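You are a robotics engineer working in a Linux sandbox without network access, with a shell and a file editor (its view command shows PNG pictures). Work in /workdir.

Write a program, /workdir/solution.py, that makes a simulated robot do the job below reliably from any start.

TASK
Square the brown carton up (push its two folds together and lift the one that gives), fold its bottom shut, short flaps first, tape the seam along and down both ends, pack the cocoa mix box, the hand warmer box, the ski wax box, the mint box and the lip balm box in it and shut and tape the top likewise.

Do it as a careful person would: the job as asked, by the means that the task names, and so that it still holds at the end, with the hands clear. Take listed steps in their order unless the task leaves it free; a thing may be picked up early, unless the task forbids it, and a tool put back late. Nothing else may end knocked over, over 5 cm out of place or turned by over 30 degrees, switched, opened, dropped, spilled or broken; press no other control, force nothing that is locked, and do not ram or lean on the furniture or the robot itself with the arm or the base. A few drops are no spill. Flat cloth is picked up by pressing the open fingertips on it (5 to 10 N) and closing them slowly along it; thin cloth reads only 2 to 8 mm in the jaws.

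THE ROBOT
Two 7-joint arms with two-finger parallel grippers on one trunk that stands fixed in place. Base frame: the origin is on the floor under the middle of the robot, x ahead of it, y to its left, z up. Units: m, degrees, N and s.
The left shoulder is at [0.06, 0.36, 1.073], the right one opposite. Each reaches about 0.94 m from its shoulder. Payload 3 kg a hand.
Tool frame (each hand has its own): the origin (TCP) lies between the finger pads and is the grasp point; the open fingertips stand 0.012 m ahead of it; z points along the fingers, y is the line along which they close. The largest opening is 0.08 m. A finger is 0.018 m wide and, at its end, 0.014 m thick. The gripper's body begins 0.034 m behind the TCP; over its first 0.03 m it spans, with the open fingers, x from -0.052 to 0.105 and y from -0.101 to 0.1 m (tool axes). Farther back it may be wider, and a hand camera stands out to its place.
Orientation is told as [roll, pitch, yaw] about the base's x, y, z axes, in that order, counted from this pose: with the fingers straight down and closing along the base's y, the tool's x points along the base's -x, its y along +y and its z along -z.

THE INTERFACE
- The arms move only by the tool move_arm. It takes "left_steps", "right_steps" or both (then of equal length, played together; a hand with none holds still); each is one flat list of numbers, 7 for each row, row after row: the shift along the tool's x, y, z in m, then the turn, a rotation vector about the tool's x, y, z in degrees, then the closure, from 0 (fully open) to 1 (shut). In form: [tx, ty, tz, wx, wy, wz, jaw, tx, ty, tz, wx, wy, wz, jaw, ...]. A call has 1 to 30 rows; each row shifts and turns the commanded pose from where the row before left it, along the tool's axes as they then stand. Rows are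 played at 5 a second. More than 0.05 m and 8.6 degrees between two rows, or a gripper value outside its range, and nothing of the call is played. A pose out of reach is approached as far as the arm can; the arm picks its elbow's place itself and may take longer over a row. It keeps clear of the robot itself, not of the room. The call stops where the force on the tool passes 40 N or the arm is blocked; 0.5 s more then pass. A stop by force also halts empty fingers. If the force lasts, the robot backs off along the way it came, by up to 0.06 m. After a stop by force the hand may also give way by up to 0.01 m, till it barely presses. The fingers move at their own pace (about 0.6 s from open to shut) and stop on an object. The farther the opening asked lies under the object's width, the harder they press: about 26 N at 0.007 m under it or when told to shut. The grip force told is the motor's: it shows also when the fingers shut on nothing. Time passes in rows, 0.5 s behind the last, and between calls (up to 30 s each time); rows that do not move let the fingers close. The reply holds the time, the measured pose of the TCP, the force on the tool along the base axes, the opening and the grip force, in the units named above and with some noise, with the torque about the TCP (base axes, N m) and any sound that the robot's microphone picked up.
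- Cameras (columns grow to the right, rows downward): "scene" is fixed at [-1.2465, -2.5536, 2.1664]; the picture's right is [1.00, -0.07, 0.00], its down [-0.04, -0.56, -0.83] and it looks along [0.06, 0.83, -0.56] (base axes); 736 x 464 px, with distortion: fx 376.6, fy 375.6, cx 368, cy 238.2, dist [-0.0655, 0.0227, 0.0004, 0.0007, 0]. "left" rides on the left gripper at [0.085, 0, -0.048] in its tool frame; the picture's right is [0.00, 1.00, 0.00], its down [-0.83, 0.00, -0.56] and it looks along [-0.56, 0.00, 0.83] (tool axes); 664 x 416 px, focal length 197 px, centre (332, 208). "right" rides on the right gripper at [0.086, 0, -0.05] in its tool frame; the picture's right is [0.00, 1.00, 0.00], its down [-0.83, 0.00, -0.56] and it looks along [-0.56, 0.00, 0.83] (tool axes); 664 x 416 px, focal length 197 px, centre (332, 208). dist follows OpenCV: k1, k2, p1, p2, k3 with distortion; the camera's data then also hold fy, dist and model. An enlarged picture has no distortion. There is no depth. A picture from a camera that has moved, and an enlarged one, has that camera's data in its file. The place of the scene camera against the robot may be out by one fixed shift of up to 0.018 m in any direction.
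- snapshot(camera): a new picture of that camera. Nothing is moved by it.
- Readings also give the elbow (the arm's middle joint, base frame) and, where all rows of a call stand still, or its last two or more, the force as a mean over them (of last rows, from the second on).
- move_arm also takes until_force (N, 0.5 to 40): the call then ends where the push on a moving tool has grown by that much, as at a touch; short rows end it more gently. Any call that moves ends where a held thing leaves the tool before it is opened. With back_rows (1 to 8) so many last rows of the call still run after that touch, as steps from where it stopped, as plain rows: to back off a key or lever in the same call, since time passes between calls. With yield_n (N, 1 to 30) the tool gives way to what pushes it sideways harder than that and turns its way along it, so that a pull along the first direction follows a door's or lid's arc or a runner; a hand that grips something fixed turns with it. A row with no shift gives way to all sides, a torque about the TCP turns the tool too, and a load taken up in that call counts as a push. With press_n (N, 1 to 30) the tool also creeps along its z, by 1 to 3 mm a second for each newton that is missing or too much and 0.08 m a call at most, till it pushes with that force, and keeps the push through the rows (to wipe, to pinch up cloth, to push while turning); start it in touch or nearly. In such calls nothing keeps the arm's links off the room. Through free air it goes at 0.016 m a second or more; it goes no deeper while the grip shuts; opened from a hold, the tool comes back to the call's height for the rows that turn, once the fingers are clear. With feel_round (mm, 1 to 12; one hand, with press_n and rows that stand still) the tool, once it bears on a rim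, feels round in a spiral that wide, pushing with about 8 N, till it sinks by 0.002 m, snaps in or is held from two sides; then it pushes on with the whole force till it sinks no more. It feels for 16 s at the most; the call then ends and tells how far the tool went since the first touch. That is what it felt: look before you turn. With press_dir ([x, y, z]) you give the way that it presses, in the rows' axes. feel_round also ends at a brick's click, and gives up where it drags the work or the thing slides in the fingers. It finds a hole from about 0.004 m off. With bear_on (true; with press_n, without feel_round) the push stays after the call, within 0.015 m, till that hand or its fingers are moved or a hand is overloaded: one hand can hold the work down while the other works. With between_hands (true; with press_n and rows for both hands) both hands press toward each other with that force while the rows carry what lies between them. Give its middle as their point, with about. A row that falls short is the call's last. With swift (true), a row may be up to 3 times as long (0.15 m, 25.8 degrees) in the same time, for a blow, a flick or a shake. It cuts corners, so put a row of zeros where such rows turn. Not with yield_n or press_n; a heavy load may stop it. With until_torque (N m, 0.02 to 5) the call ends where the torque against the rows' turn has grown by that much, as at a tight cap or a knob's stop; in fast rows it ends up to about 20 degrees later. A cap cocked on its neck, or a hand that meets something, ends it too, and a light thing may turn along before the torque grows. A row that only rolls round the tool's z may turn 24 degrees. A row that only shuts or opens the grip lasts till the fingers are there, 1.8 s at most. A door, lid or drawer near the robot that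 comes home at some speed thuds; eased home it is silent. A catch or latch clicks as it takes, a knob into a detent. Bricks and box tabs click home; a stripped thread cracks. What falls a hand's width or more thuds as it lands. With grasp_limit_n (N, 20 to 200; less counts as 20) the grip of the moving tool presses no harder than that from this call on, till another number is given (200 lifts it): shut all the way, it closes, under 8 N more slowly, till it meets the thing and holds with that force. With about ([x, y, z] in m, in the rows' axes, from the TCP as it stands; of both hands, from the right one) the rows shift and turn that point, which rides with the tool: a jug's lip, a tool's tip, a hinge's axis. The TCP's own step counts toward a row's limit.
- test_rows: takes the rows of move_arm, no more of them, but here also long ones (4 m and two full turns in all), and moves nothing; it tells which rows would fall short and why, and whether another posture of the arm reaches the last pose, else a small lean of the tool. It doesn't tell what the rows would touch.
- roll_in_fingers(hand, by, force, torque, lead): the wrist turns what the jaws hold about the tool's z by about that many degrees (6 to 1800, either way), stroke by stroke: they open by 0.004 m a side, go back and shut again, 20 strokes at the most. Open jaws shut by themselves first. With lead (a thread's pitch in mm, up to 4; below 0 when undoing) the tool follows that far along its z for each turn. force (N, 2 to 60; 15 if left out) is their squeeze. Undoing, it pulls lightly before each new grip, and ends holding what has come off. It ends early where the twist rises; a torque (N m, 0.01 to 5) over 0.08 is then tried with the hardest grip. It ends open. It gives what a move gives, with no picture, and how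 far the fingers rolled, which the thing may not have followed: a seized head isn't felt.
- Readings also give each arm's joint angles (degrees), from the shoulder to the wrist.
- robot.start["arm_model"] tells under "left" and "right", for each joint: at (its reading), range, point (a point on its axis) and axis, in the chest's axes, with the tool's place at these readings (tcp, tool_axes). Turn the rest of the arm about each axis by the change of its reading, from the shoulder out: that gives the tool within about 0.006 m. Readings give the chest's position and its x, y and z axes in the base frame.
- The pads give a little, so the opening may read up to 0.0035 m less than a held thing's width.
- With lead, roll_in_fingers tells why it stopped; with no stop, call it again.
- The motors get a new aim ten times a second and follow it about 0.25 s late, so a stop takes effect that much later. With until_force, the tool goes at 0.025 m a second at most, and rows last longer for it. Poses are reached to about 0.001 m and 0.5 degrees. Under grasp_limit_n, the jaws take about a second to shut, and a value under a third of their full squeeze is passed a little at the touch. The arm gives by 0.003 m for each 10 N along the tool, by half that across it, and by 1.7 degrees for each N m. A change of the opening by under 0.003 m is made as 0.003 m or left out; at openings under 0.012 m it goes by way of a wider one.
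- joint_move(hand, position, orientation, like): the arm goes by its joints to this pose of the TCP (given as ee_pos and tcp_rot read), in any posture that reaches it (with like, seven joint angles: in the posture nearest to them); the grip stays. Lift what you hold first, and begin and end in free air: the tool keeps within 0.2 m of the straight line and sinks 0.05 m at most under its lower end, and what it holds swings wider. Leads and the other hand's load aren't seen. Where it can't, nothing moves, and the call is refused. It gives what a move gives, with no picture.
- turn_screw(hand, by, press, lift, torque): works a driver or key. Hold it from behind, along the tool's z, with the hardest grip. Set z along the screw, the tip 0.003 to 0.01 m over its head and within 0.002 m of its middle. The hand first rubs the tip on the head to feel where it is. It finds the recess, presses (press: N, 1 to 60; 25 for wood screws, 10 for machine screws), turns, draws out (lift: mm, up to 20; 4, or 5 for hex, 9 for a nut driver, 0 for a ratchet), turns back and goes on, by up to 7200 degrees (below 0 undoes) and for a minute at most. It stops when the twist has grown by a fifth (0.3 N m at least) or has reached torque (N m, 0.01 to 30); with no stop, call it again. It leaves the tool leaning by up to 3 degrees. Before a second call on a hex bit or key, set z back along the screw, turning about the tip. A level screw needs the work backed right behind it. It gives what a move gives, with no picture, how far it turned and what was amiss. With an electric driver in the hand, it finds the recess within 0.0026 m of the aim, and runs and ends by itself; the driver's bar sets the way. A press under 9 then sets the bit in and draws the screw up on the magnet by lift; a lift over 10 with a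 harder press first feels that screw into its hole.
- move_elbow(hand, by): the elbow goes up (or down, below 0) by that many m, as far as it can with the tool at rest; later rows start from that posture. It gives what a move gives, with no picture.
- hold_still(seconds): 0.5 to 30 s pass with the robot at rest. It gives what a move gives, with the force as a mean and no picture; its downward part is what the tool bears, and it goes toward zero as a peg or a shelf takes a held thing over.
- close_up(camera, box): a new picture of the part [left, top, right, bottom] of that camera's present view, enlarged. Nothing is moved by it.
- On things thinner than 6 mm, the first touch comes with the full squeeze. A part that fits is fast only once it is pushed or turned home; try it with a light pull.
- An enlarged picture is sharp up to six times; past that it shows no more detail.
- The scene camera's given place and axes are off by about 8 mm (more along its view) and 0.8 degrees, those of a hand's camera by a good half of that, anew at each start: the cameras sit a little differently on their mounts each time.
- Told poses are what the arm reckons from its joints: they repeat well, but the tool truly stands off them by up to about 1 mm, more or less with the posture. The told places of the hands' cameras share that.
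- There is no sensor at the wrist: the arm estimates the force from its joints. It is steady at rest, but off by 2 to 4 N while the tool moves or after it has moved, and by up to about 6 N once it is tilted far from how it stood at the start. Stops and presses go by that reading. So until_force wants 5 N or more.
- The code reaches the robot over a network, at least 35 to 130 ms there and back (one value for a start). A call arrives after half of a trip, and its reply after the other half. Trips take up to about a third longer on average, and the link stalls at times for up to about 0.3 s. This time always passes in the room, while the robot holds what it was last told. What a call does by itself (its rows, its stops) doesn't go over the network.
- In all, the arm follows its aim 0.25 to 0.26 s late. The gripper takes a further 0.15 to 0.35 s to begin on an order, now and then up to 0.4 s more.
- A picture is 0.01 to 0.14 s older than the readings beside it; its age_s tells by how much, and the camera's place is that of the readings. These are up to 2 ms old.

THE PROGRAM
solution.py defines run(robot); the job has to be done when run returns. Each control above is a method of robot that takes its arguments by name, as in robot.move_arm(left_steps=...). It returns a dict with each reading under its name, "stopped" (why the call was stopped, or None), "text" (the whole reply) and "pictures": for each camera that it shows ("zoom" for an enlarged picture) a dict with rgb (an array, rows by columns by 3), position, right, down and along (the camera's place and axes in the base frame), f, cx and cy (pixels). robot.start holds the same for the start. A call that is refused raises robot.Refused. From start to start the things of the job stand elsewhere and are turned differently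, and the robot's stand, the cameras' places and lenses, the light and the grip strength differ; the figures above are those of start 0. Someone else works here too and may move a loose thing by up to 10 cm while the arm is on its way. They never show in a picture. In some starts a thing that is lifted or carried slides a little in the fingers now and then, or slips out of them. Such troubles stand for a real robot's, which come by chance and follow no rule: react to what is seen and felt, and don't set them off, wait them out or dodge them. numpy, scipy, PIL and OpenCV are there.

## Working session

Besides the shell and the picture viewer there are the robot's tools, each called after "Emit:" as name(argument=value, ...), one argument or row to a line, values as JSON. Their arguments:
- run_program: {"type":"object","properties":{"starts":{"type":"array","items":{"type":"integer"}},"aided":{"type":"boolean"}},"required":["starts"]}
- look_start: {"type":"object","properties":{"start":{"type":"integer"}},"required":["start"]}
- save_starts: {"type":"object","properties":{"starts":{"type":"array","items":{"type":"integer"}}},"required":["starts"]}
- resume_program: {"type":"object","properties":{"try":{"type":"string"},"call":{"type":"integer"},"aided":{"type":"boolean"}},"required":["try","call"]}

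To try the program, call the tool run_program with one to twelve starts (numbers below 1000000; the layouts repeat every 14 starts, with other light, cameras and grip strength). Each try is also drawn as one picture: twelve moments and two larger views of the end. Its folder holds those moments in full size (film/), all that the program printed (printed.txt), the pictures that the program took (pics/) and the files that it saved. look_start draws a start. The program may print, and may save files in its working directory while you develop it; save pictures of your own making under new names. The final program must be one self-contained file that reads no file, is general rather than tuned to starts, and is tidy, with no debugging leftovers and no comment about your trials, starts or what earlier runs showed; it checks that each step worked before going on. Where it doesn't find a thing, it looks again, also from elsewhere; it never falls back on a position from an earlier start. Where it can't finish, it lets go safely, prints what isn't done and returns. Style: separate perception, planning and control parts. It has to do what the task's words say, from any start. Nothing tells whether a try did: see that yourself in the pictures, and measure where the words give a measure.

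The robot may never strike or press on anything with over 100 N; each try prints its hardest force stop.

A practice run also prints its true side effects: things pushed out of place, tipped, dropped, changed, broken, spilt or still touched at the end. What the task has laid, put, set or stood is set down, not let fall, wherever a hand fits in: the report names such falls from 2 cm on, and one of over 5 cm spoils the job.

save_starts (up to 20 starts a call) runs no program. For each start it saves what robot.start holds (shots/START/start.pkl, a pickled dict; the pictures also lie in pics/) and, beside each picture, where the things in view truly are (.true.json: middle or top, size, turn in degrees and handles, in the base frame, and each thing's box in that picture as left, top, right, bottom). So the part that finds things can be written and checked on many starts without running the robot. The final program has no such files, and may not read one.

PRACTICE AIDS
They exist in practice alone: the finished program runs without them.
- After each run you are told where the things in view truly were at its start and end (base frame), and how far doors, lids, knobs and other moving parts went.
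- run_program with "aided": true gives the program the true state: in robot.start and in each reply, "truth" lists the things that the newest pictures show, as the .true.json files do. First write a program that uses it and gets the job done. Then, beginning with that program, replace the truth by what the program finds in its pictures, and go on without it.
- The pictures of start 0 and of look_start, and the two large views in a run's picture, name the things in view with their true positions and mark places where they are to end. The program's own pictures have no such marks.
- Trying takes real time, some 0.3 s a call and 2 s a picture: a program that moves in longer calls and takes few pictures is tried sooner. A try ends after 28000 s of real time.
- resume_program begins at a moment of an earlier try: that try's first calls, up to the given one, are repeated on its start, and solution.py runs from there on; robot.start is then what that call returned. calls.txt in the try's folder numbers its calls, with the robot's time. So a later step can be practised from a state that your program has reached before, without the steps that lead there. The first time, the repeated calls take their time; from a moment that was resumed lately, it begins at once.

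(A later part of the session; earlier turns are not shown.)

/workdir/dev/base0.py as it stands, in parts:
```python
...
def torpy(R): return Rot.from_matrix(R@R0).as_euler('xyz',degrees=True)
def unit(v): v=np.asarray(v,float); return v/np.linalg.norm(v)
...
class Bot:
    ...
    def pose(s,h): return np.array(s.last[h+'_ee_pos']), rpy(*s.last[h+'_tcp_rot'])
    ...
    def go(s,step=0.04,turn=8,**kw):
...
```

Emit:
run_program(
  starts=[1],
  aided=true,
)

```text
start 1: the program ran to its end; ended at 6 s after 9 calls; force stops 0; side effects: none; picture: runs/003_start1/film.png
truly, at the start (base frame, m): cocoa mix box middle [0.849, 0.264, 0.758], turned -6.0 degrees; brown carton inside top [0.669, -0.079, 0.818], turned -101.0 degrees; hand warmer box middle [0.692, 0.3, 0.758], turned -97.0 degrees; ski wax box middle [0.732, 0.169, 0.754], turned -167.0 degrees; mint box middle [0.666, -0.411, 0.752], turned -19.0 degrees; lip balm box middle [0.867, -0.255, 0.751], turned 98.0 degrees; brown carton back bottom flap middle [0.597, -0.218, 0.751], turned to 0.0 degrees (shut 90.0, open 0.0); brown carton back wall middle [0.685, -0.234, 0.751], turned to 178.0 degrees (shut 90.0, open 0.0); brown carton back top flap middle [0.772, -0.251, 0.751], turned to 0.0 degrees (shut 90.0, open 0.0); brown carton front bottom flap middle [0.625, -0.07, 0.742], turned to 0.0 degrees (shut 90.0, open 0.0); brown carton left bottom flap middle [0.636, -0.037, 0.748], turned to 0.0 degrees (shut 90.0, open 0.0); brown carton left wall middle [0.719, -0.052, 0.748], turned to 2.0 degrees (shut 90.0, open 0.0); brown carton front top flap middle [0.8, -0.103, 0.742], turned to 0.0 degrees (shut 90.0, open 0.0); brown carton left top flap middle [0.803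, -0.068, 0.748], turned to 0.0 degrees (shut 90.0, open 0.0); red tape gun middle [0.8, -0.545, 0.769], turned 3.0 degrees
truly, at the end (base frame, m): brown carton middle [0.713, -0.087, 0.742], turned -101.0 degrees; cocoa mix box middle [0.849, 0.264, 0.758], turned -6.0 degrees; brown carton inside top [0.669, -0.079, 0.818], turned -101.0 degrees; hand warmer box middle [0.692, 0.3, 0.758], turned -97.0 degrees; ski wax box middle [0.732, 0.169, 0.754], turned -167.0 degrees; mint box middle [0.666, -0.411, 0.752], turned -19.0 degrees; lip balm box middle [0.867, -0.255, 0.751], turned 98.0 degrees; red tape gun middle [0.8, -0.545, 0.769], turned 3.0 degrees; brown carton left bottom flap middle [0.636, -0.037, 0.748], turned to 0.0 degrees (shut 90.0, open 0.0); brown carton front bottom flap middle [0.625, -0.07, 0.742], turned to 0.0 degrees (shut 90.0, open 0.0); brown carton left wall middle [0.719, -0.052, 0.748], turned to 2.0 degrees (shut 90.0, open 0.0); brown carton right top flap middle [0.762, -0.284, 0.744], turned to -0.0 degrees (shut 90.0, open 0.0); brown carton left top flap middle [0.803, -0.068, 0.748], turned to 0.0 degrees (shut 90.0, open 0.0); brown carton back top flap middle [0.772, -0.251, 0.751], turned to 0.0 degrees (shut 90.0, open 0.0); brown carton front top flap middle [0.8, -0.103, 0.742], turned to 0.0 degrees (shut 90.0, open 0.0); brown carton right wall middle [0.678, -0.269, 0.744], turned to 2.0 degrees (shut 90.0, open 0.0)
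truly, parts that move: brown carton back bottom flap turns from 90 (shut) to 0 (open) degrees: 0 at the start, 0 to 0 on the way, 0 at the end; brown carton back wall turns from 90 (shut) to 0 (open) degrees: 178 at the start, 178 to 178 on the way, 178 at the end; brown carton back top flap turns from 90 (shut) to 0 (open) degrees: 0 at the start, 0 to 0 on the way, 0 at the end; brown carton front bottom flap turns from 90 (shut) to 0 (open) degrees: 0 at the start, 0 to 0 on the way, 0 at the end; brown carton left bottom flap turns from 90 (shut) to 0 (open) degrees: 0 at the start, 0 to 0 on the way, 0 at the end; brown carton left wall turns from 90 (shut) to 0 (open) degrees: 2 at the start, 2 to 2 on the way, 2 at the end; brown carton front top flap turns from 90 (shut) to 0 (open) degrees: 0 at the start, 0 to 0 on the way, 0 at the end; brown carton left top flap turns from 90 (shut) to 0 (open) degrees: 0 at the start, 0 to 0 on the way, 0 at the end
{'name': 'hand warmer box', 'centre': [0.692, 0.3, 0.758], 'size': [0.1, 0.052, 0.036], 'yaw': -97.0, 'tilt': 0, 'foot_top_z': [0.74, 0.776]}, {'name': 'ski wax box', 'centre': [0.732, 0.169, 0.754], 'size': [0.095, 0.045, 0.028], 'yaw': -167.0, 'tilt': 0, 'foot_top_z': [0.74, 0.768]}, {'name': 'mint box', 'centre': [0.666, -0.411, 0.752], 'size': [0.08, 0.046, 0.024], 'yaw': -19.0, 'tilt': 0, 'foot_top_z': [0.74, 0.764]}, {'name': 'lip balm box', 'centre': [0.867, -0.255, 0.751], 'size': [0.075, 0.04, 0.022], 'yaw': 98.0, 'tilt': 0, 'foot_top_z': [0.74, 0.762]}, {'name': 'red tape gun', 'centre': [0.8, -0.545, 0.769], 'size': [0.307, 0.125, 0.058], 'yaw': 3.0, 'tilt': 0, 'foot_top_z': [0.74, 0.798], 'handles': [[0.708, -0.567, 0.769]]}, {'name': 'brown carton left bottom flap', 'centre': [0.636, -0.037, 0.748],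 'handles': [[0.602, -0.055, 0.749]], 'moves': 'turns', 'axis': [-0.19, -0.98, 0.03], 'pivot': [0.673, -0.044, 0.748], 'now': 0.0, 'shut_open': [90.0, 0.0]}, {'name': 'brown carton front bottom flap', 'centre': [0.625, -0.07, 0.742], 'handles': [[0.603, -0.03, 0.742]], 'moves': 'turns', 'axis': [0.19, 0.98, 0.0], 'pivot': [0.663, -0.078, 0.742], 'now': 0.0, 'shut_open': [90.0, 0.0]}, {'name': 'brown carton left wall', 'centre': [0.719, -0.052, 0.748], 'moves': 'turns', 'axis': [-0.98, 0.19, 0.0], 'pivot': [0.705, -0.126, 0.749], 'now': 2.0, 'shut_open': [90.0, 0.0]}, {'name': 'brown carton right top flap', 'centre': [0.762, -0.284, 0.744], 'handles': [[0.791, -0.29, 0.744]], 'moves': 'turns', 'axis': [-0.19, -0.98, 0.03], 'pivot': [0.724, -0.277, 0.744], 'now': -0.0, 'shut_open': [90.0, 0.0]}, {'name': 'brown carton left top flap', 'centre': [0.803, -0.068, 0.748], 'handles': [[0.832, -0.074, 0.748]], 'moves': 'turns', 'axis': [0.19, 0.98, -0.03], 'pivot': [0.765, -0.061, 0.748], 'now': 0.0, 'shut_open': [90.0, 0.0]}, {'name': 'brown carton back top flap', 'centre': [0.772, -0.251, 0.751], 'handles': [[0.801, -0.256, 0.751]], 'moves': 'turns', 'axis': [0.19, 0.98, 0.0], 'pivot': [0.735, -0.244, 0.751], 'now': 0.0, 'shut_open': [90.0, 0.0]}, {'name': 'brown carton front top flap', 'centre': [0.8, -0.103, 0.742], 'handles': [[0.829, -0.109, 0.742]], 'moves': 'turns', 'axis': [-0.19, -0.98, 0.0], 'pivot': [0.762, -0.096, 0.742], 'now': 0.0, 'shut_open': [90.0, 0.0]}, {'name': 'brown carton right wall', 'centre': [0.678, -0.269, 0.744], 'moves': 'turns', 'axis': [-0.98, 0.19, 0.0], 'pivot': [0.692, -0.195, 0.743], 'now': 2.0, 'shut_open': [90.0, 0.0]}]
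```

```bash
cd /workdir; ls -R runs/003_start1; cut -c1-400 runs/003_start1/printed.txt; cat runs/003_start1/calls.txt | cut -c1-200
```

```text
runs/003_start1:
calls.txt
film
film.png
pics
printed.txt
solution.py

runs/003_start1/film:
00_0s.png
01_0s.png
02_0s.png
03_5s.png
04_5s.png
05_5s.png
06_5s.png
07_5s.png
08_5s.png
09_6s.png
10_6s.png
11_6s.png

runs/003_start1/pics:
000_left.json
000_left.png
000_right.json
000_right.png
000_scene.json
000_scene.png
001_zoom.json
001_zoom.png
003_right.json
003_right.png
004_zoom.json
004_zoom.png
007_right.json
007_right.png
008_zoom.json
008_zoom.png
009_left.json
009_left.png
010_zoom.json
010_zoom.png
[{'name': 'cocoa mix box', 'centre': [0.849, 0.264, 0.758], 'size': [0.105, 0.052, 0.036], 'yaw': -6.0, 'tilt': 0, 'foot_top_z': [0.74, 0.776]}, {'name': 'brown carton inside', 'top': [0.669, -0.079, 0.818], 'size': [0.208, 0.138], 'yaw': -101.0}, {'name': 'hand warmer box', 'centre': [0.692, 0.3, 0.758], 'size': [0.1, 0.052, 0.036], 'yaw': -97.0, 'tilt': 0, 'foot_top_z': [0.74, 0.776]}, {'name': 
['Refused', 'start']
2.00 times; it has an f, cx and cy of its own dict_keys(['stopped', 'text', '2.00 times; it has an f, cx and cy of its own', 'truth', 'pictures']) 1.2805464267730713
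time: 2.1
left_ee_pos: [0.5679, 0.1752, 1.0802]
left_tcp_rot: [0.0, 0.0, -0.1]
left_force: [0.6, -0.3, 0.5]
left_ft_torque: [0.0, 0.01, -0.1]
left_grip_width: 0.08
left_grasp_force: 0.0
left_joint angles: [14.5, -1.6, 5.5, 119.0, 0.2, 62.5, 19.8]
left_elbow: [0.1289, 0.3339, 1.3909]
right_ee_pos: [0.7196, -0.1005, 1.0006]
right_tcp_rot: [-0.1, -34.8, 0.2]
right_force: [0.2, -0.8, 0.7]
right_ft_torque: [0.02, 0.0, 0.09]
right_grip_width: 0.08
right_grasp_force: 0.0
right_joint angles: [21.4, 21.6, -0.8, 110.4, -38.0, 18.8, 53.7]
right_elbow: [0.2402, -0.2909, 1.3369]
right joints allow a turn about the tool's z of: [130.0, -280.0]
chest position: [-0.0001, -0.0003, 1.073]
chest axes: [[1.0, 0.0001, 0.0001], [-0.0001, 1.0, 0.0002], [-0.0001, -0.0002, 1.0]] dict_keys(['stopped', 'text', 'time', 'left_ee_pos', 'left_tcp_rot', 'left_force', 'left_ft_torque', 'left_grip_width', 'left_grasp_force', 'left_joint angles', 'left_elbow', 'right_ee_pos', 'right_tcp_rot', 'right_force', 'right_ft_torque', 'right_grip_width', 'right_grasp_force', 'right_joint angles', 'right_elb
taken 4.58117938041687
1.73 times; it has an f, cx and cy of its own 5.392194032669067
time: 5.1
left_ee_pos: [0.5994, 0.1006, 0.899]
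left_tcp_rot: [0.0, 0.1, -0.1]
left_force: [0.2, 0.4, 1.0]
left_ft_torque: [-0.06, 0.02, -0.03]
left_grip_width: 0.08
left_grasp_force: 0.0
left_joint angles: [18.7, 21.8, 7.2, 116.4, -4.0, 42.2, 28.3]
left_elbow: [0.2401, 0.288, 1.336]
right_ee_pos: [0.799, -0.5191, 0.93]
right_tcp_rot: [0.1, -0.4, 0.1]
right_force: [-0.7, -0.5, -0.2]
right_ft_torque: [-0.05, -0.07, -0.06]
right_grip_width: 0.08
right_grasp_force: 0.2
right_joint angles: [-17.7, 46.7, 8.2, 69.6, -6.5, 63.8, -9.3]
right_elbow: [0.3361, -0.436, 1.23]
left joints allow a turn about the tool's z of: [270.0, -100.0]
right joints allow a turn about the tool's z of: [140.0, -210.0]
chest position: [-0.0002, 0.0001, 1.073]
chest axes: [[1.0, -0.0001, 0.0002], [0.0001, 1.0, -0.0002], [-0.0002, 0.0002, 1.0]] 7.389260292053223
[{'name': 'brown carton', 'centre': [0.713, -0.087, 0.742], 'size': [0.22, 0.101, 0.004], 'yaw': -101.0, 'tilt': 0, 'foot_top_z': [0.74, 0.743]}, {'name': 'cocoa mix box', 'centre': [0.849, 0.264, 0.758], 'size': [0.105, 0.052, 0.036], 'yaw': -6.0, 'tilt': 0, 'foot_top_z': [0.74, 0.776]}, {'name': 'brown carton inside', 'top': [0.669, -0.079, 0.818], 'size': [0.208, 0.138], 'yaw': -101.0}, {'name'
1 0.1 s close_up
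2 2.1 s move_arm
3 2.2 s snapshot
4 2.3 s close_up
5 5.1 s move_arm
6 5.2 s snapshot
7 5.3 s close_up
8 5.4 s snapshot
9 5.5 s close_up
```

View /workdir/runs/003_start1/film.png

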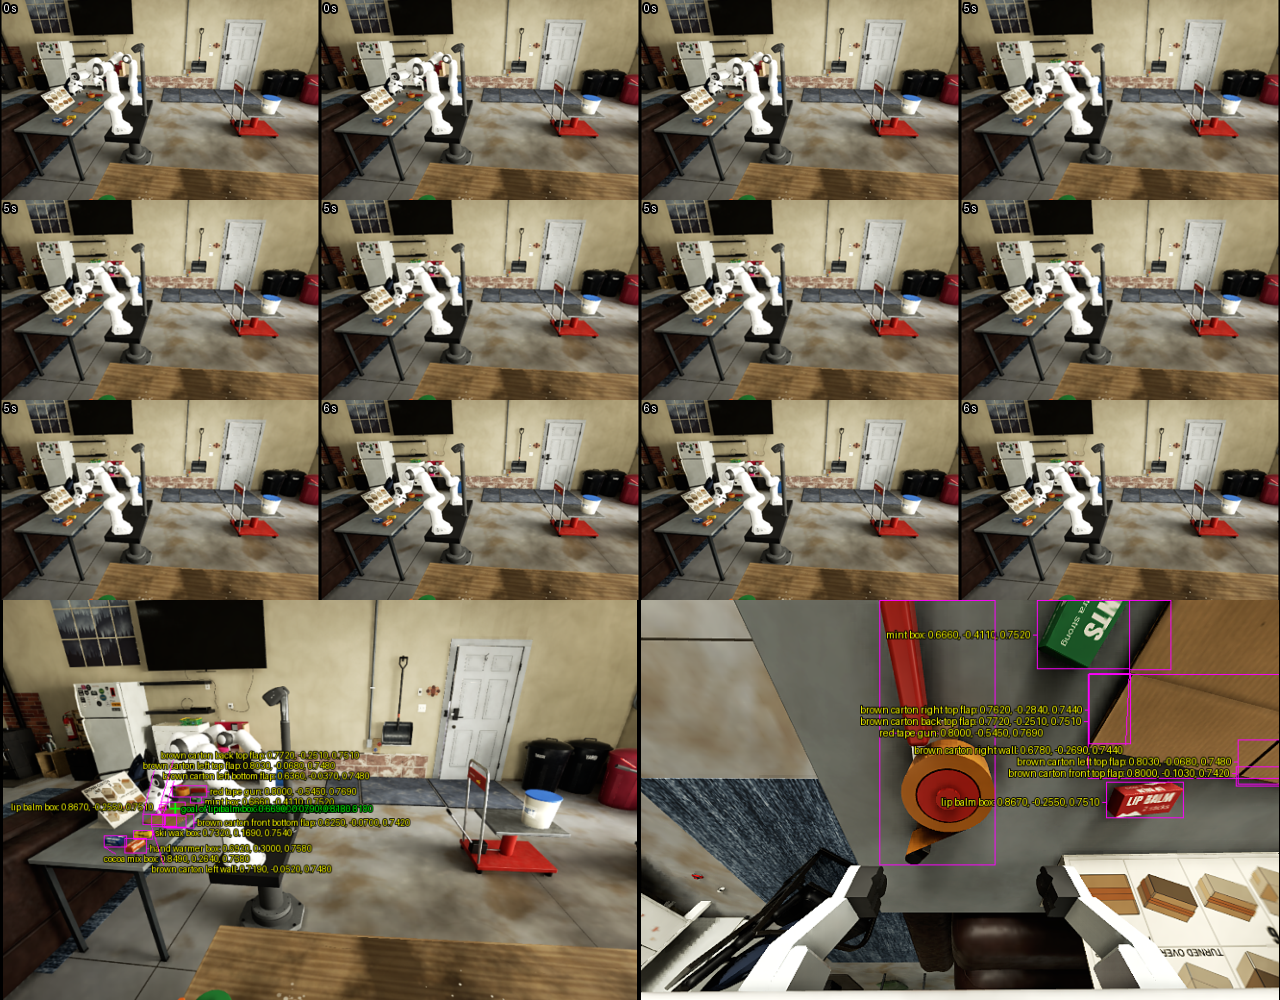

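```bash
cd /workdir; cat > dev/m.py <<'E'
import sys,cv2,numpy as np,os
# montage: m.py out cols [scale] files...   (hand pictures are turned by 180 if name ends with @)
out=sys.argv[1]; cols=int(sys.argv[2]); sc=float(sys.argv[3]); ims=[]
for f in sys.argv[4:]:
    fl=f.endswith('@'); f=f.rstrip('@')
    im=cv2.imread(f)
    if im is None: continue
    if fl: im=im[::-1,::-1].copy()
    im=cv2.resize(im,None,fx=sc,fy=sc,interpolation=cv2.INTER_AREA if sc<1 else cv2.INTER_CUBIC)
    cv2.putText(im,os.path.basename(f)[:-4],(3,14),0,0.5,(0,0,0),3); cv2.putText(im,os.path.basename(f)[:-4],(3,14),0,0.5,(0,255,255),1); ims.append(im)
h=max(i.shape[0] for i in ims); w=max(i.shape[1] for i in ims)
rows=(len(ims)+cols-1)//cols
M=np.zeros((rows*h,cols*w,3),np.uint8)
for k,i in enumerate(ims): M[k//cols*h:k//cols*h+i.shape[0],k%cols*w:k%cols*w+i.shape[1]]=i
cv2.imwrite(out,M); print(M.shape)
E
P=runs/003_start1/pics; python3 dev/m.py v/a.png 2 1 $P/004_zoom.png@ $P/008_zoom.png@ $P/009_left.png@ $P/010_zoom.png $P/003_right.png@ $P/007_right.png@; cat $P/004_zoom.json
```

```text
(1383, 1472, 3)
{"position": [0.6194, -0.1015, 0.9923], "right": [-0.0028, 1.0, -0.001], "down": [0.3569, 0.0019, 0.9341], "along": [0.9341, 0.0021, -0.3569], "f": 341.5, "cx": 332.0, "cy": 256.5, "age_s": 0.081}
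```

View /workdir/v/a.png

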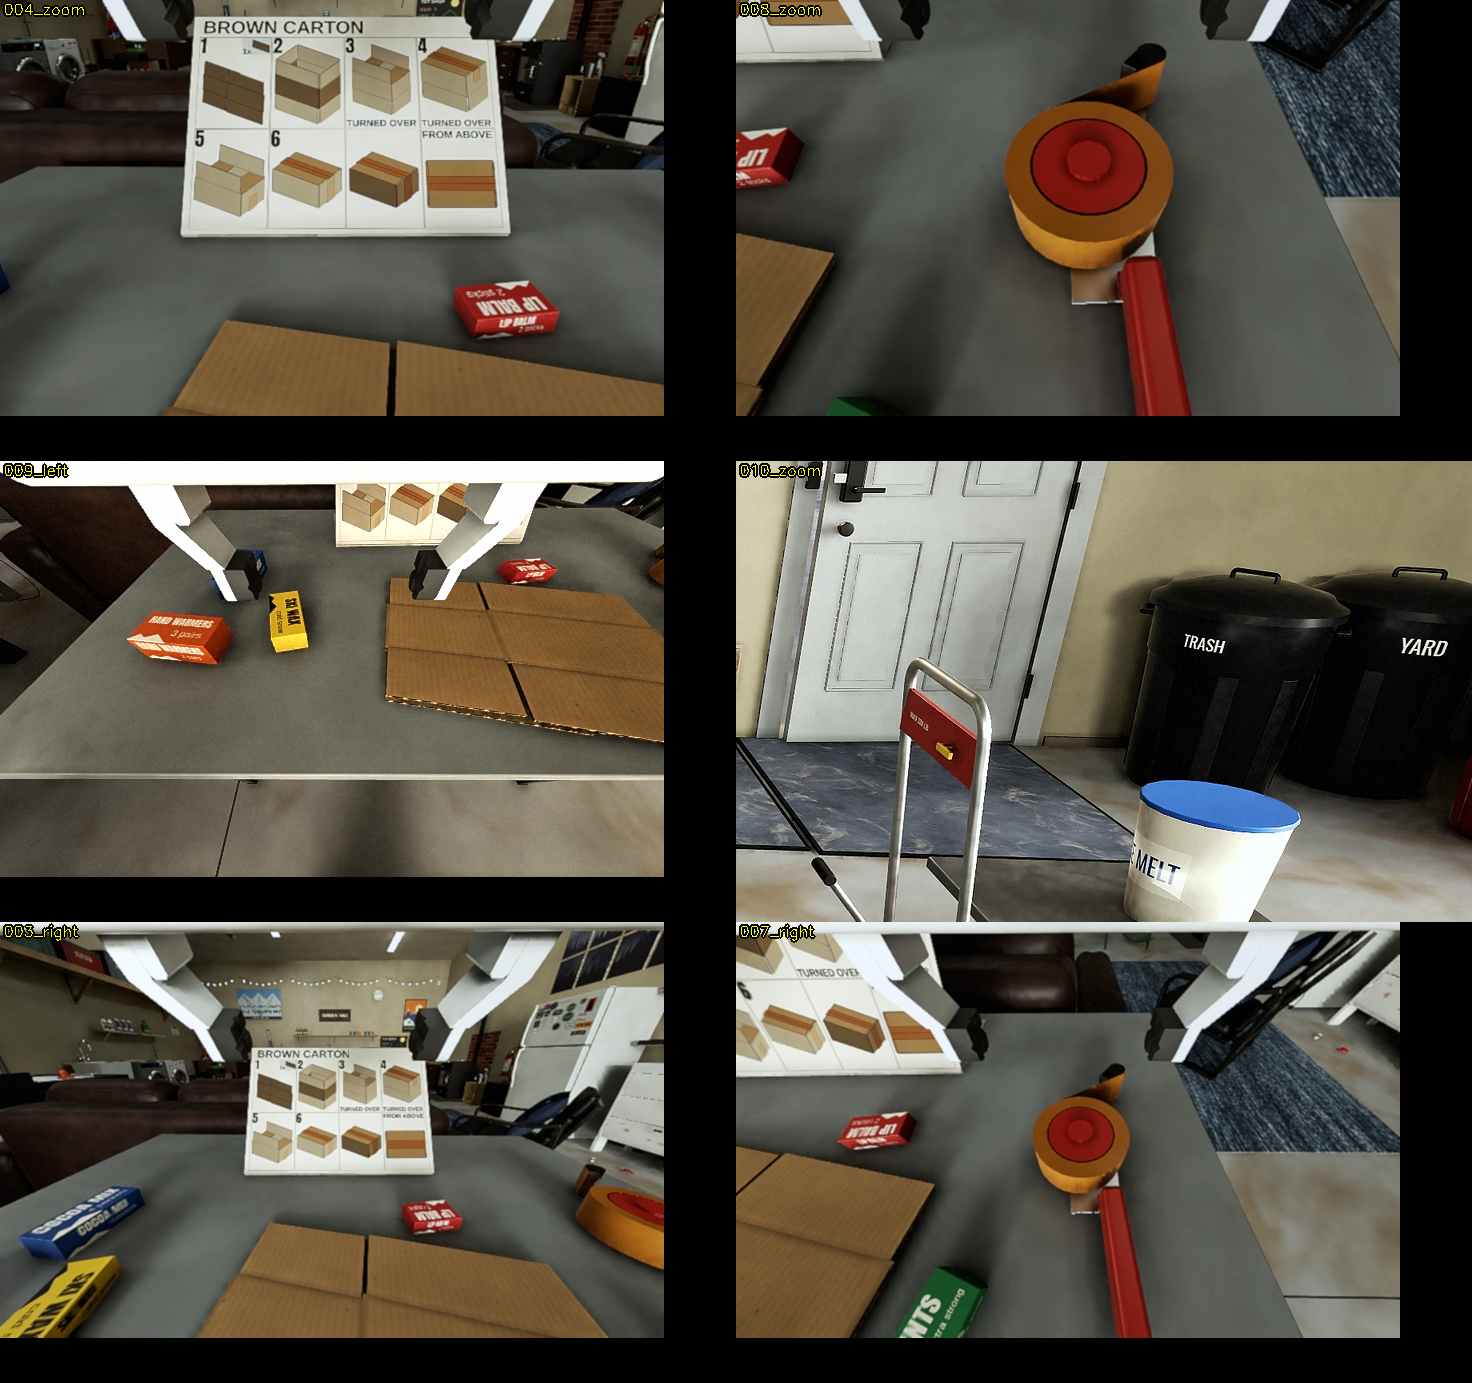

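```bash
cd /workdir; cat >> dev/base0.py <<'E'
def project(pic,P):
    P=np.atleast_2d(np.asarray(P,float))-np.asarray(pic['position'])
    z=P@np.asarray(pic['along']); x=P@np.asarray(pic['right'])/z; y=P@np.asarray(pic['down'])/z
    if pic.get('dist') is not None:
        k1,k2,p1,p2,k3=pic['dist']; r=x*x+y*y; g=1+k1*r+k2*r*r+k3*r**3
        x,y=x*g+2*p1*x*y+p2*(r+2*x*x), y*g+p1*(r+2*y*y)+2*p2*x*y
    return np.column_stack([pic['cx']+pic['f']*x,pic['cy']+pic.get('fy',pic['f'])*y])
CAMP=np.array([0.0855,0,-0.049]); CAMR=np.column_stack([[0,1,0],[-0.827,0,-0.562],[-0.562,0,0.827]])
def campose(eye,target,right):
    a=unit(np.array(target,float)-eye); r=np.array(right,float); r=unit(r-a*(r@a)); C=np.column_stack([r,np.cross(a,r),a])
    R=Rot.from_matrix(C@CAMR.T).as_matrix(); return np.array(eye)-R@CAMP,R
def zoom_scene(robot,P,rad=0.35,pic=None):
    pic=pic or SCENE[0]
    c=project(pic,P)[0]; d=np.linalg.norm(np.array(P)-pic['position']); r=pic['f']*rad/d
    H,W=pic['rgb'].shape[:2]
    return robot.close_up(camera='scene',box=[int(max(0,c[0]-r*1.5)),int(max(0,c[1]-r)),int(min(W,c[0]+r*1.5)),int(min(H,c[1]+r))])
SCENE=[None]
def T(b,name):
    for t in b.truth:
        if t['name']==name: return t
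E
cat dev/base0.py - > solution.py <<'E'
def run(robot):
    b=Bot(robot); SCENE[0]=robot.start['pictures']['scene']
    g=np.array(T(b,'red tape gun')['centre']); print(T(b,'red tape gun'))
    b.go(left=([0.5,0.3,1.05],))
    def look(eye,tgt,right,z=2):
        p,R=campose(np.array(eye,float),tgt,right)
        print(p,torpy(R))
        q,Q=b.pose('right')
        b.go(right=[([q[0],q[1],max(q[2],0.97)],),([p[0],p[1],max(p[2],0.97)],R),(p,R)])
        print('  ',b.pose('right')[0])
        robot.snapshot(camera='right')
        robot.close_up(camera='right',box=[332-332/z,208-208/z,332+332/z,208+208/z])
    look([0.72,-0.1,1.0],[1.05,-0.1,0.87],[0,1,0],2)
    look(g+[0,0,0.3],g,[0,1,0],1.5)
    look(g+[0.11,0,0.25],g+[0.11,0,0],[0,1,0],3)
    look(g+[-0.02,0,0.25],g+[-0.02,0,0],[0,1,0],3)
    look(g+[0.03,0.24,0.10],g+[0.03,0,0],[1,0,0],1.5)
    look(g+[0.03,-0.24,0.10],g+[0.03,0,0],[-1,0,0],1.5)
    zoom_scene(robot,b.pose('right')[0],0.3)
E
python3 - <<'E'
import pickle,numpy as np
for i in range(14):
    s=pickle.load(open(f'/workdir/shots/{i}/start.pkl','rb'))
    p=s['pictures']
    print(i,np.round(p['scene']['position'],2),p['scene']['f'],p['scene']['rgb'].shape,p['left']['f'],p['left']['rgb'].shape,p['left'].get('dist'),p['right']['f'],p['right'].get('dist'),s['chest position'],s['left_ee_pos'],s['right_ee_pos'])
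E
```

```text
0 [-1.25 -2.55  2.17] 376.6 (464, 736, 3) 197.0 (416, 664, 3) None 197.0 None [-0.0001, -0.0001, 1.073] [0.5488, 0.2326, 1.0577] [0.5019, -0.2142, 1.059]
1 [-0.51  1.69  1.68] 354.2 (464, 736, 3) 197.0 (416, 664, 3) None 197.0 None [0.0, -0.0001, 1.073] [0.5681, 0.1753, 1.08] [0.5625, -0.3035, 1.0396]
2 [0.2  1.05 2.26] 372.2 (464, 736, 3) 197.0 (416, 664, 3) None 197.0 None [0.0002, 0.0001, 1.0731] [0.509, 0.2001, 1.0371] [0.5914, -0.2902, 1.0554]
3 [-0.52 -2.96  2.28] 440.9 (464, 736, 3) 197.0 (416, 664, 3) None 197.0 None [-0.0001, -0.0001, 1.073] [0.5294, 0.2336, 0.9864] [0.6057, -0.1728, 0.981]
4 [-0.64 -2.11  2.26] 301.9 (464, 736, 3) 197.0 (416, 664, 3) None 197.0 None [0.0, -0.0, 1.073] [0.5285, 0.2036, 1.0612] [0.5781, -0.2453, 1.0589]
5 [-0.94 -2.96  2.33] 441.6 (464, 736, 3) 197.0 (416, 664, 3) None 197.0 None [-0.0001, -0.0001, 1.0729] [0.6261, 0.2394, 0.9952] [0.6085, -0.2474, 1.0289]
6 [-0.44 -2.58  2.08] 368.1 (464, 736, 3) 197.0 (416, 664, 3) None 197.0 None [0.0, -0.0, 1.0731] [0.5144, 0.351, 1.0528] [0.6786, -0.1534, 1.0522]
7 [0.17 1.66 1.21] 362.2 (464, 736, 3) 197.0 (416, 664, 3) None 197.0 None [0.0001, 0.0001, 1.073] [0.4866, 0.1896, 1.012] [0.6357, -0.1826, 1.0686]
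8 [-0.71 -2.23  2.15] 291.5 (464, 736, 3) 197.0 (416, 664, 3) None 197.0 None [0.0001, -0.0, 1.0731] [0.5062, 0.1783, 1.0406] [0.5796, -0.3261, 1.0785]
9 [-0.41  1.68  1.52] 334.2 (464, 736, 3) 197.0 (416, 664, 3) None 197.0 None [-0.0, -0.0, 1.0731] [0.5335, 0.1796, 1.0637] [0.5754, -0.1976, 1.0614]
10 [-0.7   2.09  1.55] 426.3 (464, 736, 3) 197.0 (416, 664, 3) None 197.0 None [-0.0002, -0.0, 1.073] [0.533, 0.2267, 1.034] [0.6159, -0.3163, 1.0454]
11 [-0.32 -2.05  2.15] 312.6 (464, 736, 3) 197.0 (416, 664, 3) None 197.0 None [-0.0, -0.0001, 1.073] [0.4989, 0.3116, 1.0102] [0.5725, -0.1936, 1.0417]
12 [-0.25  1.81  2.2 ] 428.9 (464, 736, 3) 197.0 (416, 664, 3) None 197.0 None [-0.0, -0.0, 1.0729] [0.4751, 0.2453, 1.02] [0.6548, -0.237, 0.9808]
13 [-1.07  2.11  1.43] 418.3 (464, 736, 3) 197.0 (416, 664, 3) None 197.0 None [0.0001, -0.0, 1.0729] [0.5156, 0.2703, 0.9761] [0.4582, -0.7265, 0.9898]
```

Emit:
run_program(
  starts=[3],
  aided=true,
)

```text
start 3: the program ran to its end; ended at 17 s after 20 calls; force stops 0; side effects: none; picture: runs/004_start3/film.png
truly, at the start (base frame, m): brown carton middle [0.679, 0.067, 0.742], turned -81.0 degrees; cocoa mix box middle [0.898, 0.119, 0.758], turned 177.0 degrees; brown carton inside top [0.635, 0.06, 0.818], turned -81.0 degrees; hand warmer box middle [0.858, 0.254, 0.758], turned 3.0 degrees; ski wax box middle [0.712, 0.27, 0.754], turned 112.0 degrees; mint box middle [0.772, -0.265, 0.752], turned 131.0 degrees; lip balm box middle [0.588, -0.274, 0.751], turned -33.0 degrees; brown carton back bottom flap middle [0.615, -0.095, 0.751], turned to 0.0 degrees (shut 90.0, open 0.0); brown carton back wall middle [0.703, -0.081, 0.751], turned to 178.0 degrees (shut 90.0, open 0.0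); brown carton left bottom flap middle [0.59, 0.088, 0.748], turned to 0.0 degrees (shut 90.0, open 0.0); brown carton left wall middle [0.673, 0.102, 0.748], turned to 2.0 degrees (shut 90.0, open 0.0); brown carton front bottom flap middle [0.591, 0.053, 0.742], turned to 0.0 degrees (shut 90.0, open 0.0); brown carton back top flap middle [0.791, -0.066, 0.751], turned to 0.0 degrees (shut 90.0, open 0.0); red tape gun middle [0.743, -0.401, 0.769], turned 2.0 degrees; brown carton left top flap middle [0.757, 0.116, 0.748], turned to 0.0 degrees (shut 90.0, open 0.0); brown carton front top flap middle [0.767, 0.082, 0.742], turned to 0.0 degrees (shut 90.0, open 0.0)
truly, at the end (base frame, m): brown carton middle [0.679, 0.067, 0.742], turned -81.0 degrees; cocoa mix box middle [0.898, 0.119, 0.758], turned 177.0 degrees; brown carton inside top [0.635, 0.06, 0.818], turned -81.0 degrees; hand warmer box middle [0.858, 0.254, 0.758], turned 3.0 degrees; ski wax box middle [0.712, 0.27, 0.754], turned 112.0 degrees; mint box middle [0.772, -0.265, 0.752], turned 131.0 degrees; lip balm box middle [0.588, -0.274, 0.751], turned -33.0 degrees; red tape gun middle [0.743, -0.401, 0.769], turned 2.0 degrees; brown carton right wall middle [0.709, -0.116, 0.744], turned to 2.0 degrees (shut 90.0, open 0.0); brown carton right top flap middle [0.792, -0.102, 0.744], turned to -0.0 degrees (shut 90.0, open 0.0); brown carton right bottom flap middle [0.625, -0.129, 0.744], turned to -0.0 degrees (shut 90.0, open 0.0); brown carton back wall middle [0.703, -0.081, 0.751], turned to 178.0 degrees (shut 90.0, open 0.0); brown carton back top flap middle [0.791, -0.066, 0.751], turned to 0.0 degrees (shut 90.0, open 0.0); brown carton back bottom flap middle [0.615, -0.095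, 0.751], turned to 0.0 degrees (shut 90.0, open 0.0); brown carton left bottom flap middle [0.59, 0.088, 0.748], turned to 0.0 degrees (shut 90.0, open 0.0); brown carton left wall middle [0.673, 0.102, 0.748], turned to 2.0 degrees (shut 90.0, open 0.0)
truly, parts that move: brown carton back bottom flap turns from 90 (shut) to 0 (open) degrees: 0 at the start, 0 to 0 on the way, 0 at the end; brown carton back wall turns from 90 (shut) to 0 (open) degrees: 178 at the start, 178 to 178 on the way, 178 at the end; brown carton left bottom flap turns from 90 (shut) to 0 (open) degrees: 0 at the start, 0 to 0 on the way, 0 at the end; brown carton left wall turns from 90 (shut) to 0 (open) degrees: 2 at the start, 2 to 2 on the way, 2 at the end; brown carton front bottom flap turns from 90 (shut) to 0 (open) degrees: 0 at the start, 0 to 0 on the way, 0 at the end; brown carton back top flap turns from 90 (shut) to 0 (open) degrees: 0 at the start, 0 to 0 on the way, 0 at the end; brown carton left top flap turns from 90 (shut) to 0 (open) degrees: 0 at the start, 0 to 0 on the way, 0 at the end; brown carton front top flap turns from 90 (shut) to 0 (open) degrees: 0 at the start, 0 to 0 on the way, 0 at the end
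{'name': 'red tape gun', 'centre': [0.743, -0.401, 0.769], 'size': [0.307, 0.125, 0.058], 'yaw': 2.0, 'tilt': 0, 'foot_top_z': [0.74, 0.798], 'handles': [[0.651, -0.422, 0.769]]}
[ 0.81824419 -0.1         1.00770253] [  0.         -34.29992206   0.        ]
   [ 0.818  -0.0995  1.0077]
[ 0.7861754  -0.401       0.98041595] [ 0.         34.19864361  0.        ]
   [ 0.7937 -0.3206  0.9873]
[ 0.8961754  -0.401       0.93041595] [ 0.         34.19864361  0.        ]
   [ 0.7933 -0.3209  0.9878]
[ 0.7661754  -0.401       0.93041595] [ 0.         34.19864361  0.        ]
   [ 0.7911 -0.3245  0.9868]
[ 0.773      -0.25937582  0.87478343] [  0.         -33.18149144 -90.        ]
   [ 0.7731 -0.2592  0.875 ]
[ 0.773      -0.54262418  0.87478343] [  0.         -33.18149144  90.        ]
   [ 0.7728 -0.3154  0.9692]
```

```bash
cd /workdir; P=runs/004_start3/pics; ls $P; python3 dev/m.py v/a.png 2 1.2 $(ls $P/*zoom.png | sed 's/$/@/' | head -6) $(ls $P/*zoom.png | tail -1)
```

```text
000_left.json
000_left.png
000_right.json
000_right.png
000_scene.json
000_scene.png
003_right.json
003_right.png
004_zoom.json
004_zoom.png
007_right.json
007_right.png
008_zoom.json
008_zoom.png
010_right.json
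010_right.png
011_zoom.json
011_zoom.png
013_right.json
013_right.png
014_zoom.json
014_zoom.png
017_right.json
017_right.png
018_zoom.json
018_zoom.png
020_right.json
020_right.png
021_zoom.json
021_zoom.png
022_zoom.json
022_zoom.png
(2212, 1766, 3)
```

View /workdir/v/a.png

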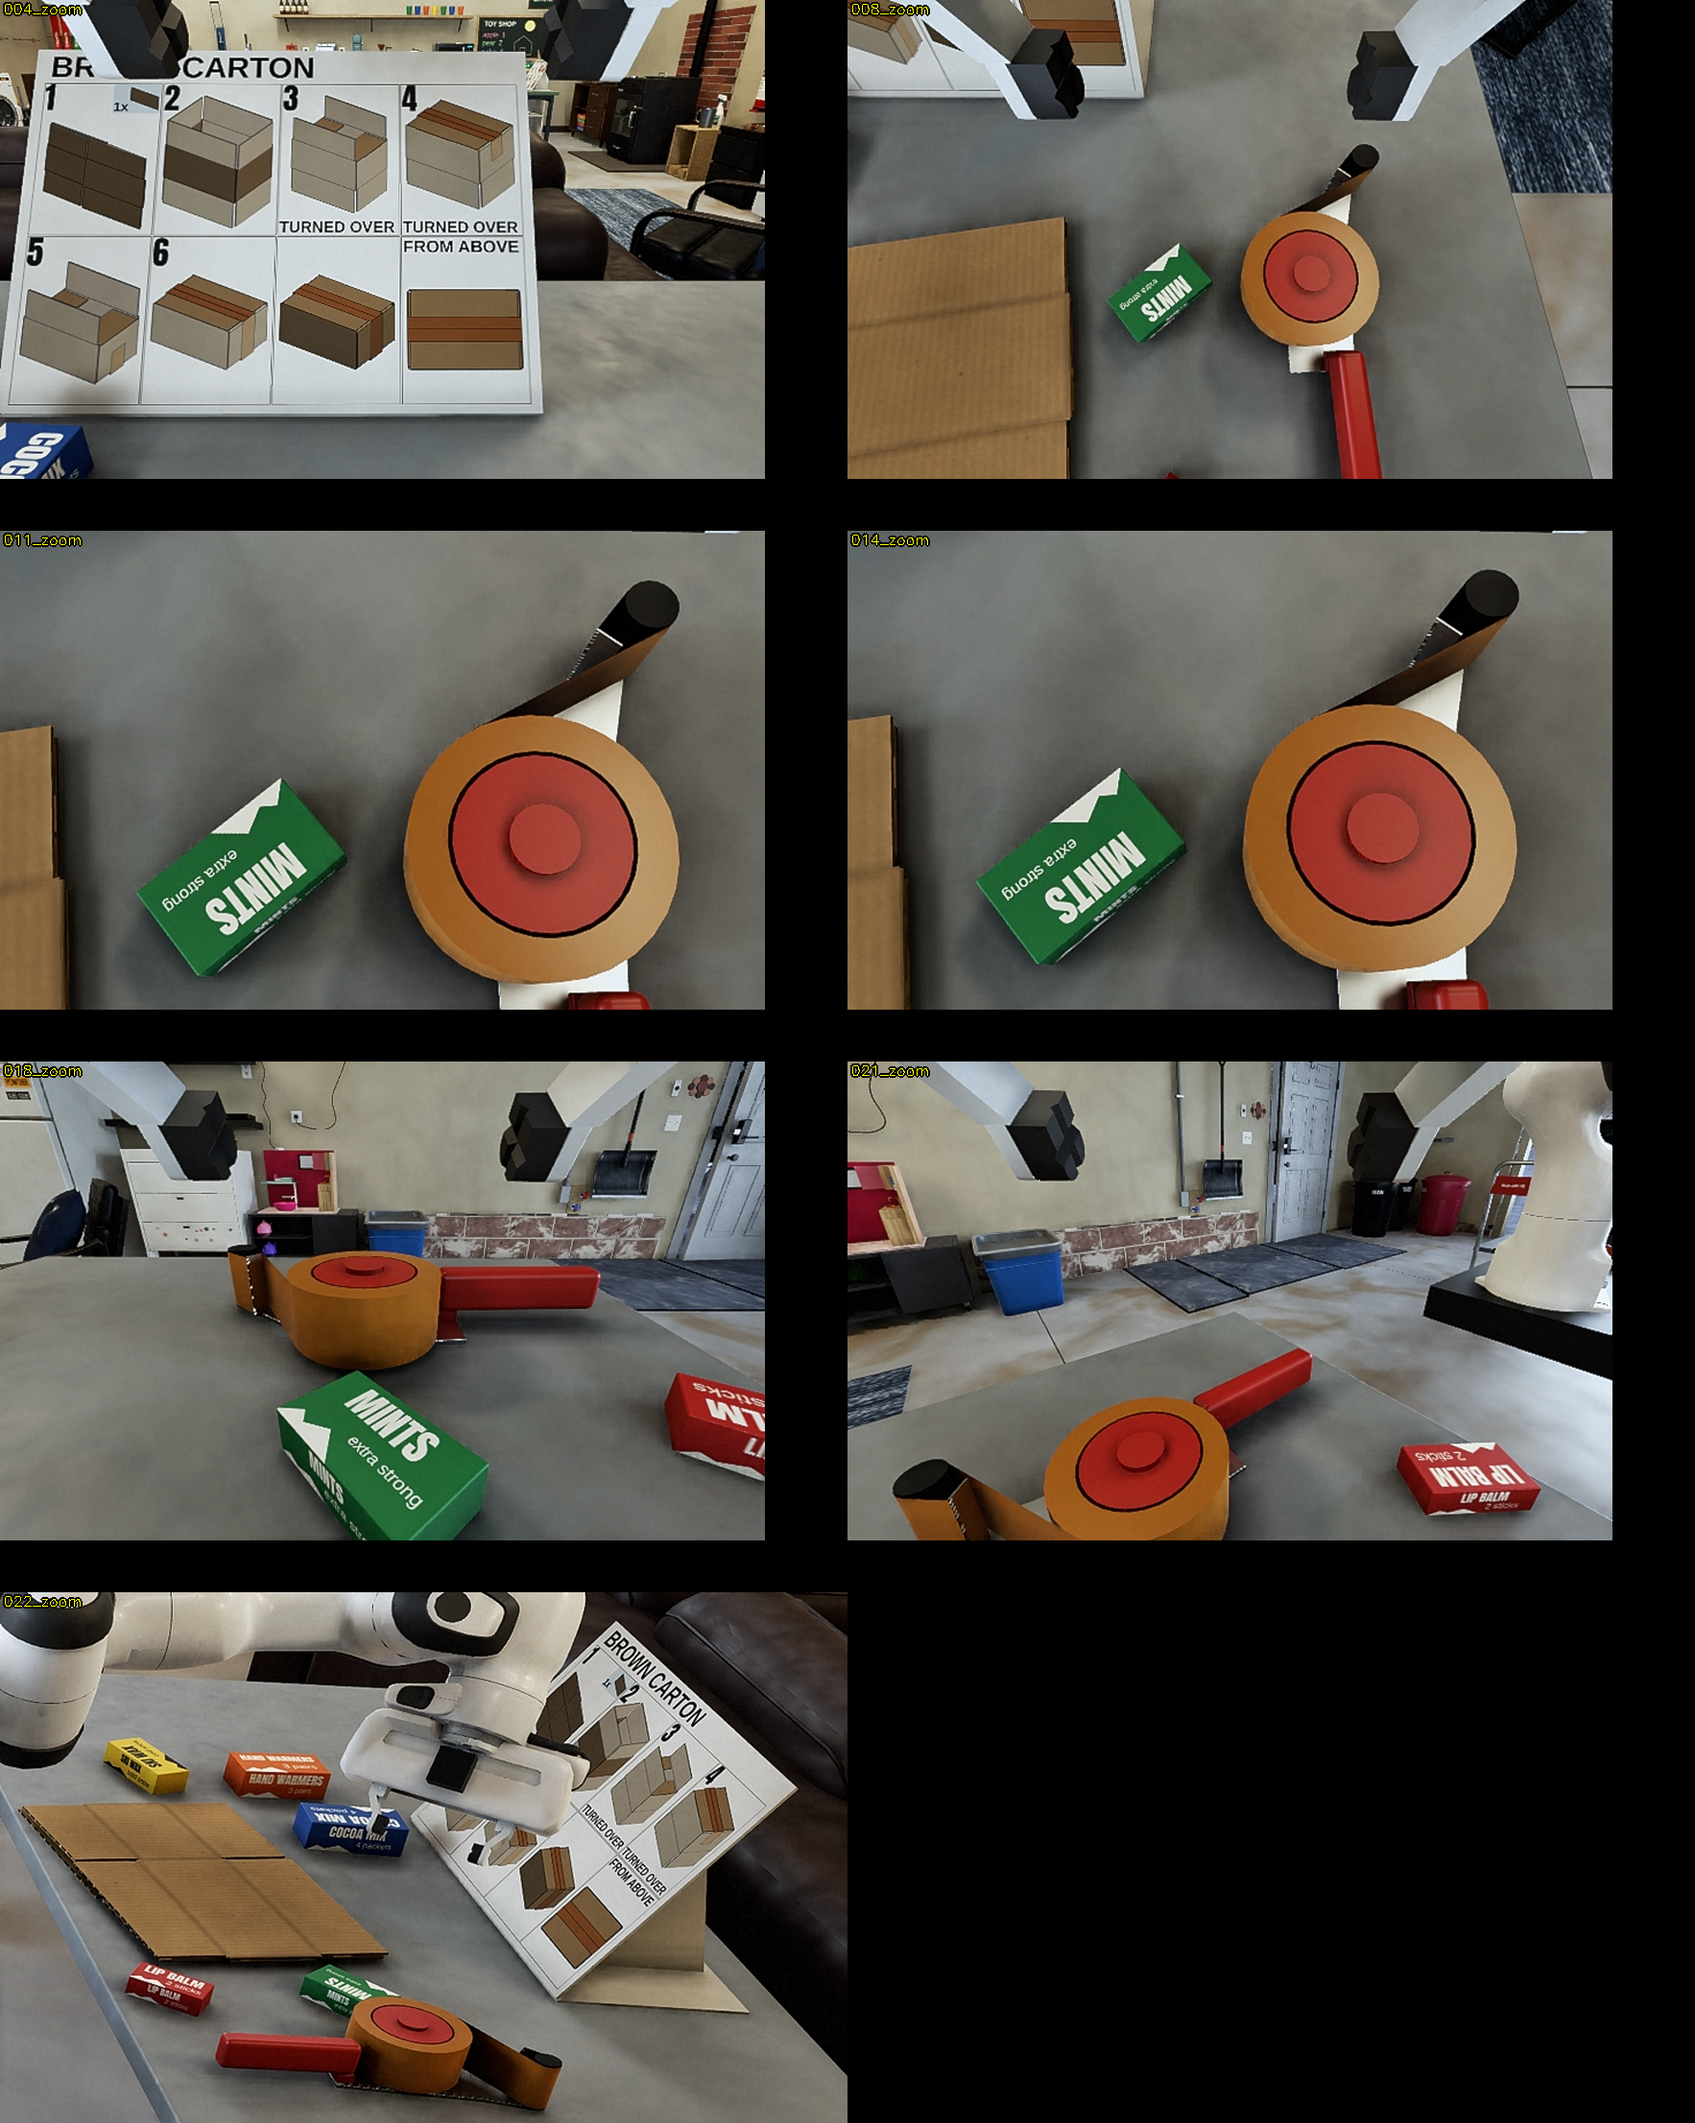

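```bash
cd /workdir; cat > dev/tools.py <<'E'
import json,cv2,numpy as np,pickle,sys
sys.path.insert(0,'/workdir/dev')
from base0 import *
def load(f):
    f=f.replace('.png','')
    p=json.load(open(f+'.json')); p['rgb']=cv2.imread(f+'.png')[:,:,::-1].copy()
    for k in ('position','right','down','along'): p[k]=np.array(p[k])
    return p
def ortho(pic,o,ex,ey,xr,yr,res=0.0005,grid=0.01):
    xs=np.arange(xr[0],xr[1],res); ys=np.arange(yr[1],yr[0],-res)
    X,Y=np.meshgrid(xs,ys); P=np.array(o)+X[...,None]*np.array(ex)+Y[...,None]*np.array(ey)
    uv=project(pic,P.reshape(-1,3)).reshape(*X.shape,2).astype(np.float32)
    im=cv2.remap(pic['rgb'],uv[...,0]-0.5,uv[...,1]-0.5,cv2.INTER_CUBIC)
    if grid:
        for gx in np.arange(np.ceil(xr[0]/grid),xr[1]/grid):
            for gy in np.arange(np.ceil(yr[0]/grid),yr[1]/grid):
                c=(int(round((gx*grid-xr[0])/res)),int(round((yr[1]-gy*grid)/res)))
                big=gx%5==0 and gy%5==0
                cv2.circle(im,c,2 if big else 1,(0,255,255) if not big else (0,0,255),-1)
                if big: cv2.putText(im,f'{gx*grid*1000:.0f},{gy*grid*1000:.0f}',(c[0]+3,c[1]-3),0,0.35,(0,0,255),1)
    return im
def wr(f,im): cv2.imwrite(f,np.ascontiguousarray(im[:,:,::-1]))
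E
python3 - <<'E'
import sys; sys.path.insert(0,'/workdir/dev')
from tools import *
p=load('runs/004_start3/pics/008_zoom'); q=load('runs/004_start3/pics/018_zoom'); z=load('runs/004_start3/pics/011_zoom')
a=np.radians(2); ex=[np.cos(a),np.sin(a),0]; ey=[-np.sin(a),np.cos(a),0]
ims=[ortho(z,[0.743,-0.401,0.795],ex,ey,(-0.18,0.18),(-0.08,0.08),0.0003),ortho(p,[0.743,-0.401,0.783],ex,ey,(-0.18,0.18),(-0.08,0.08),0.0003),ortho(p,[0.743,-0.401,0.743],ex,ey,(-0.18,0.18),(-0.08,0.08),0.0003),
 ortho(q,np.array([0.743,-0.401,0.74])-0.01*np.array(ey),ex,[0,0,1],(-0.18,0.18),(-0.02,0.08),0.0003)]
wr('v/a.png',np.vstack(ims))
E
```

```text
(no output)
```

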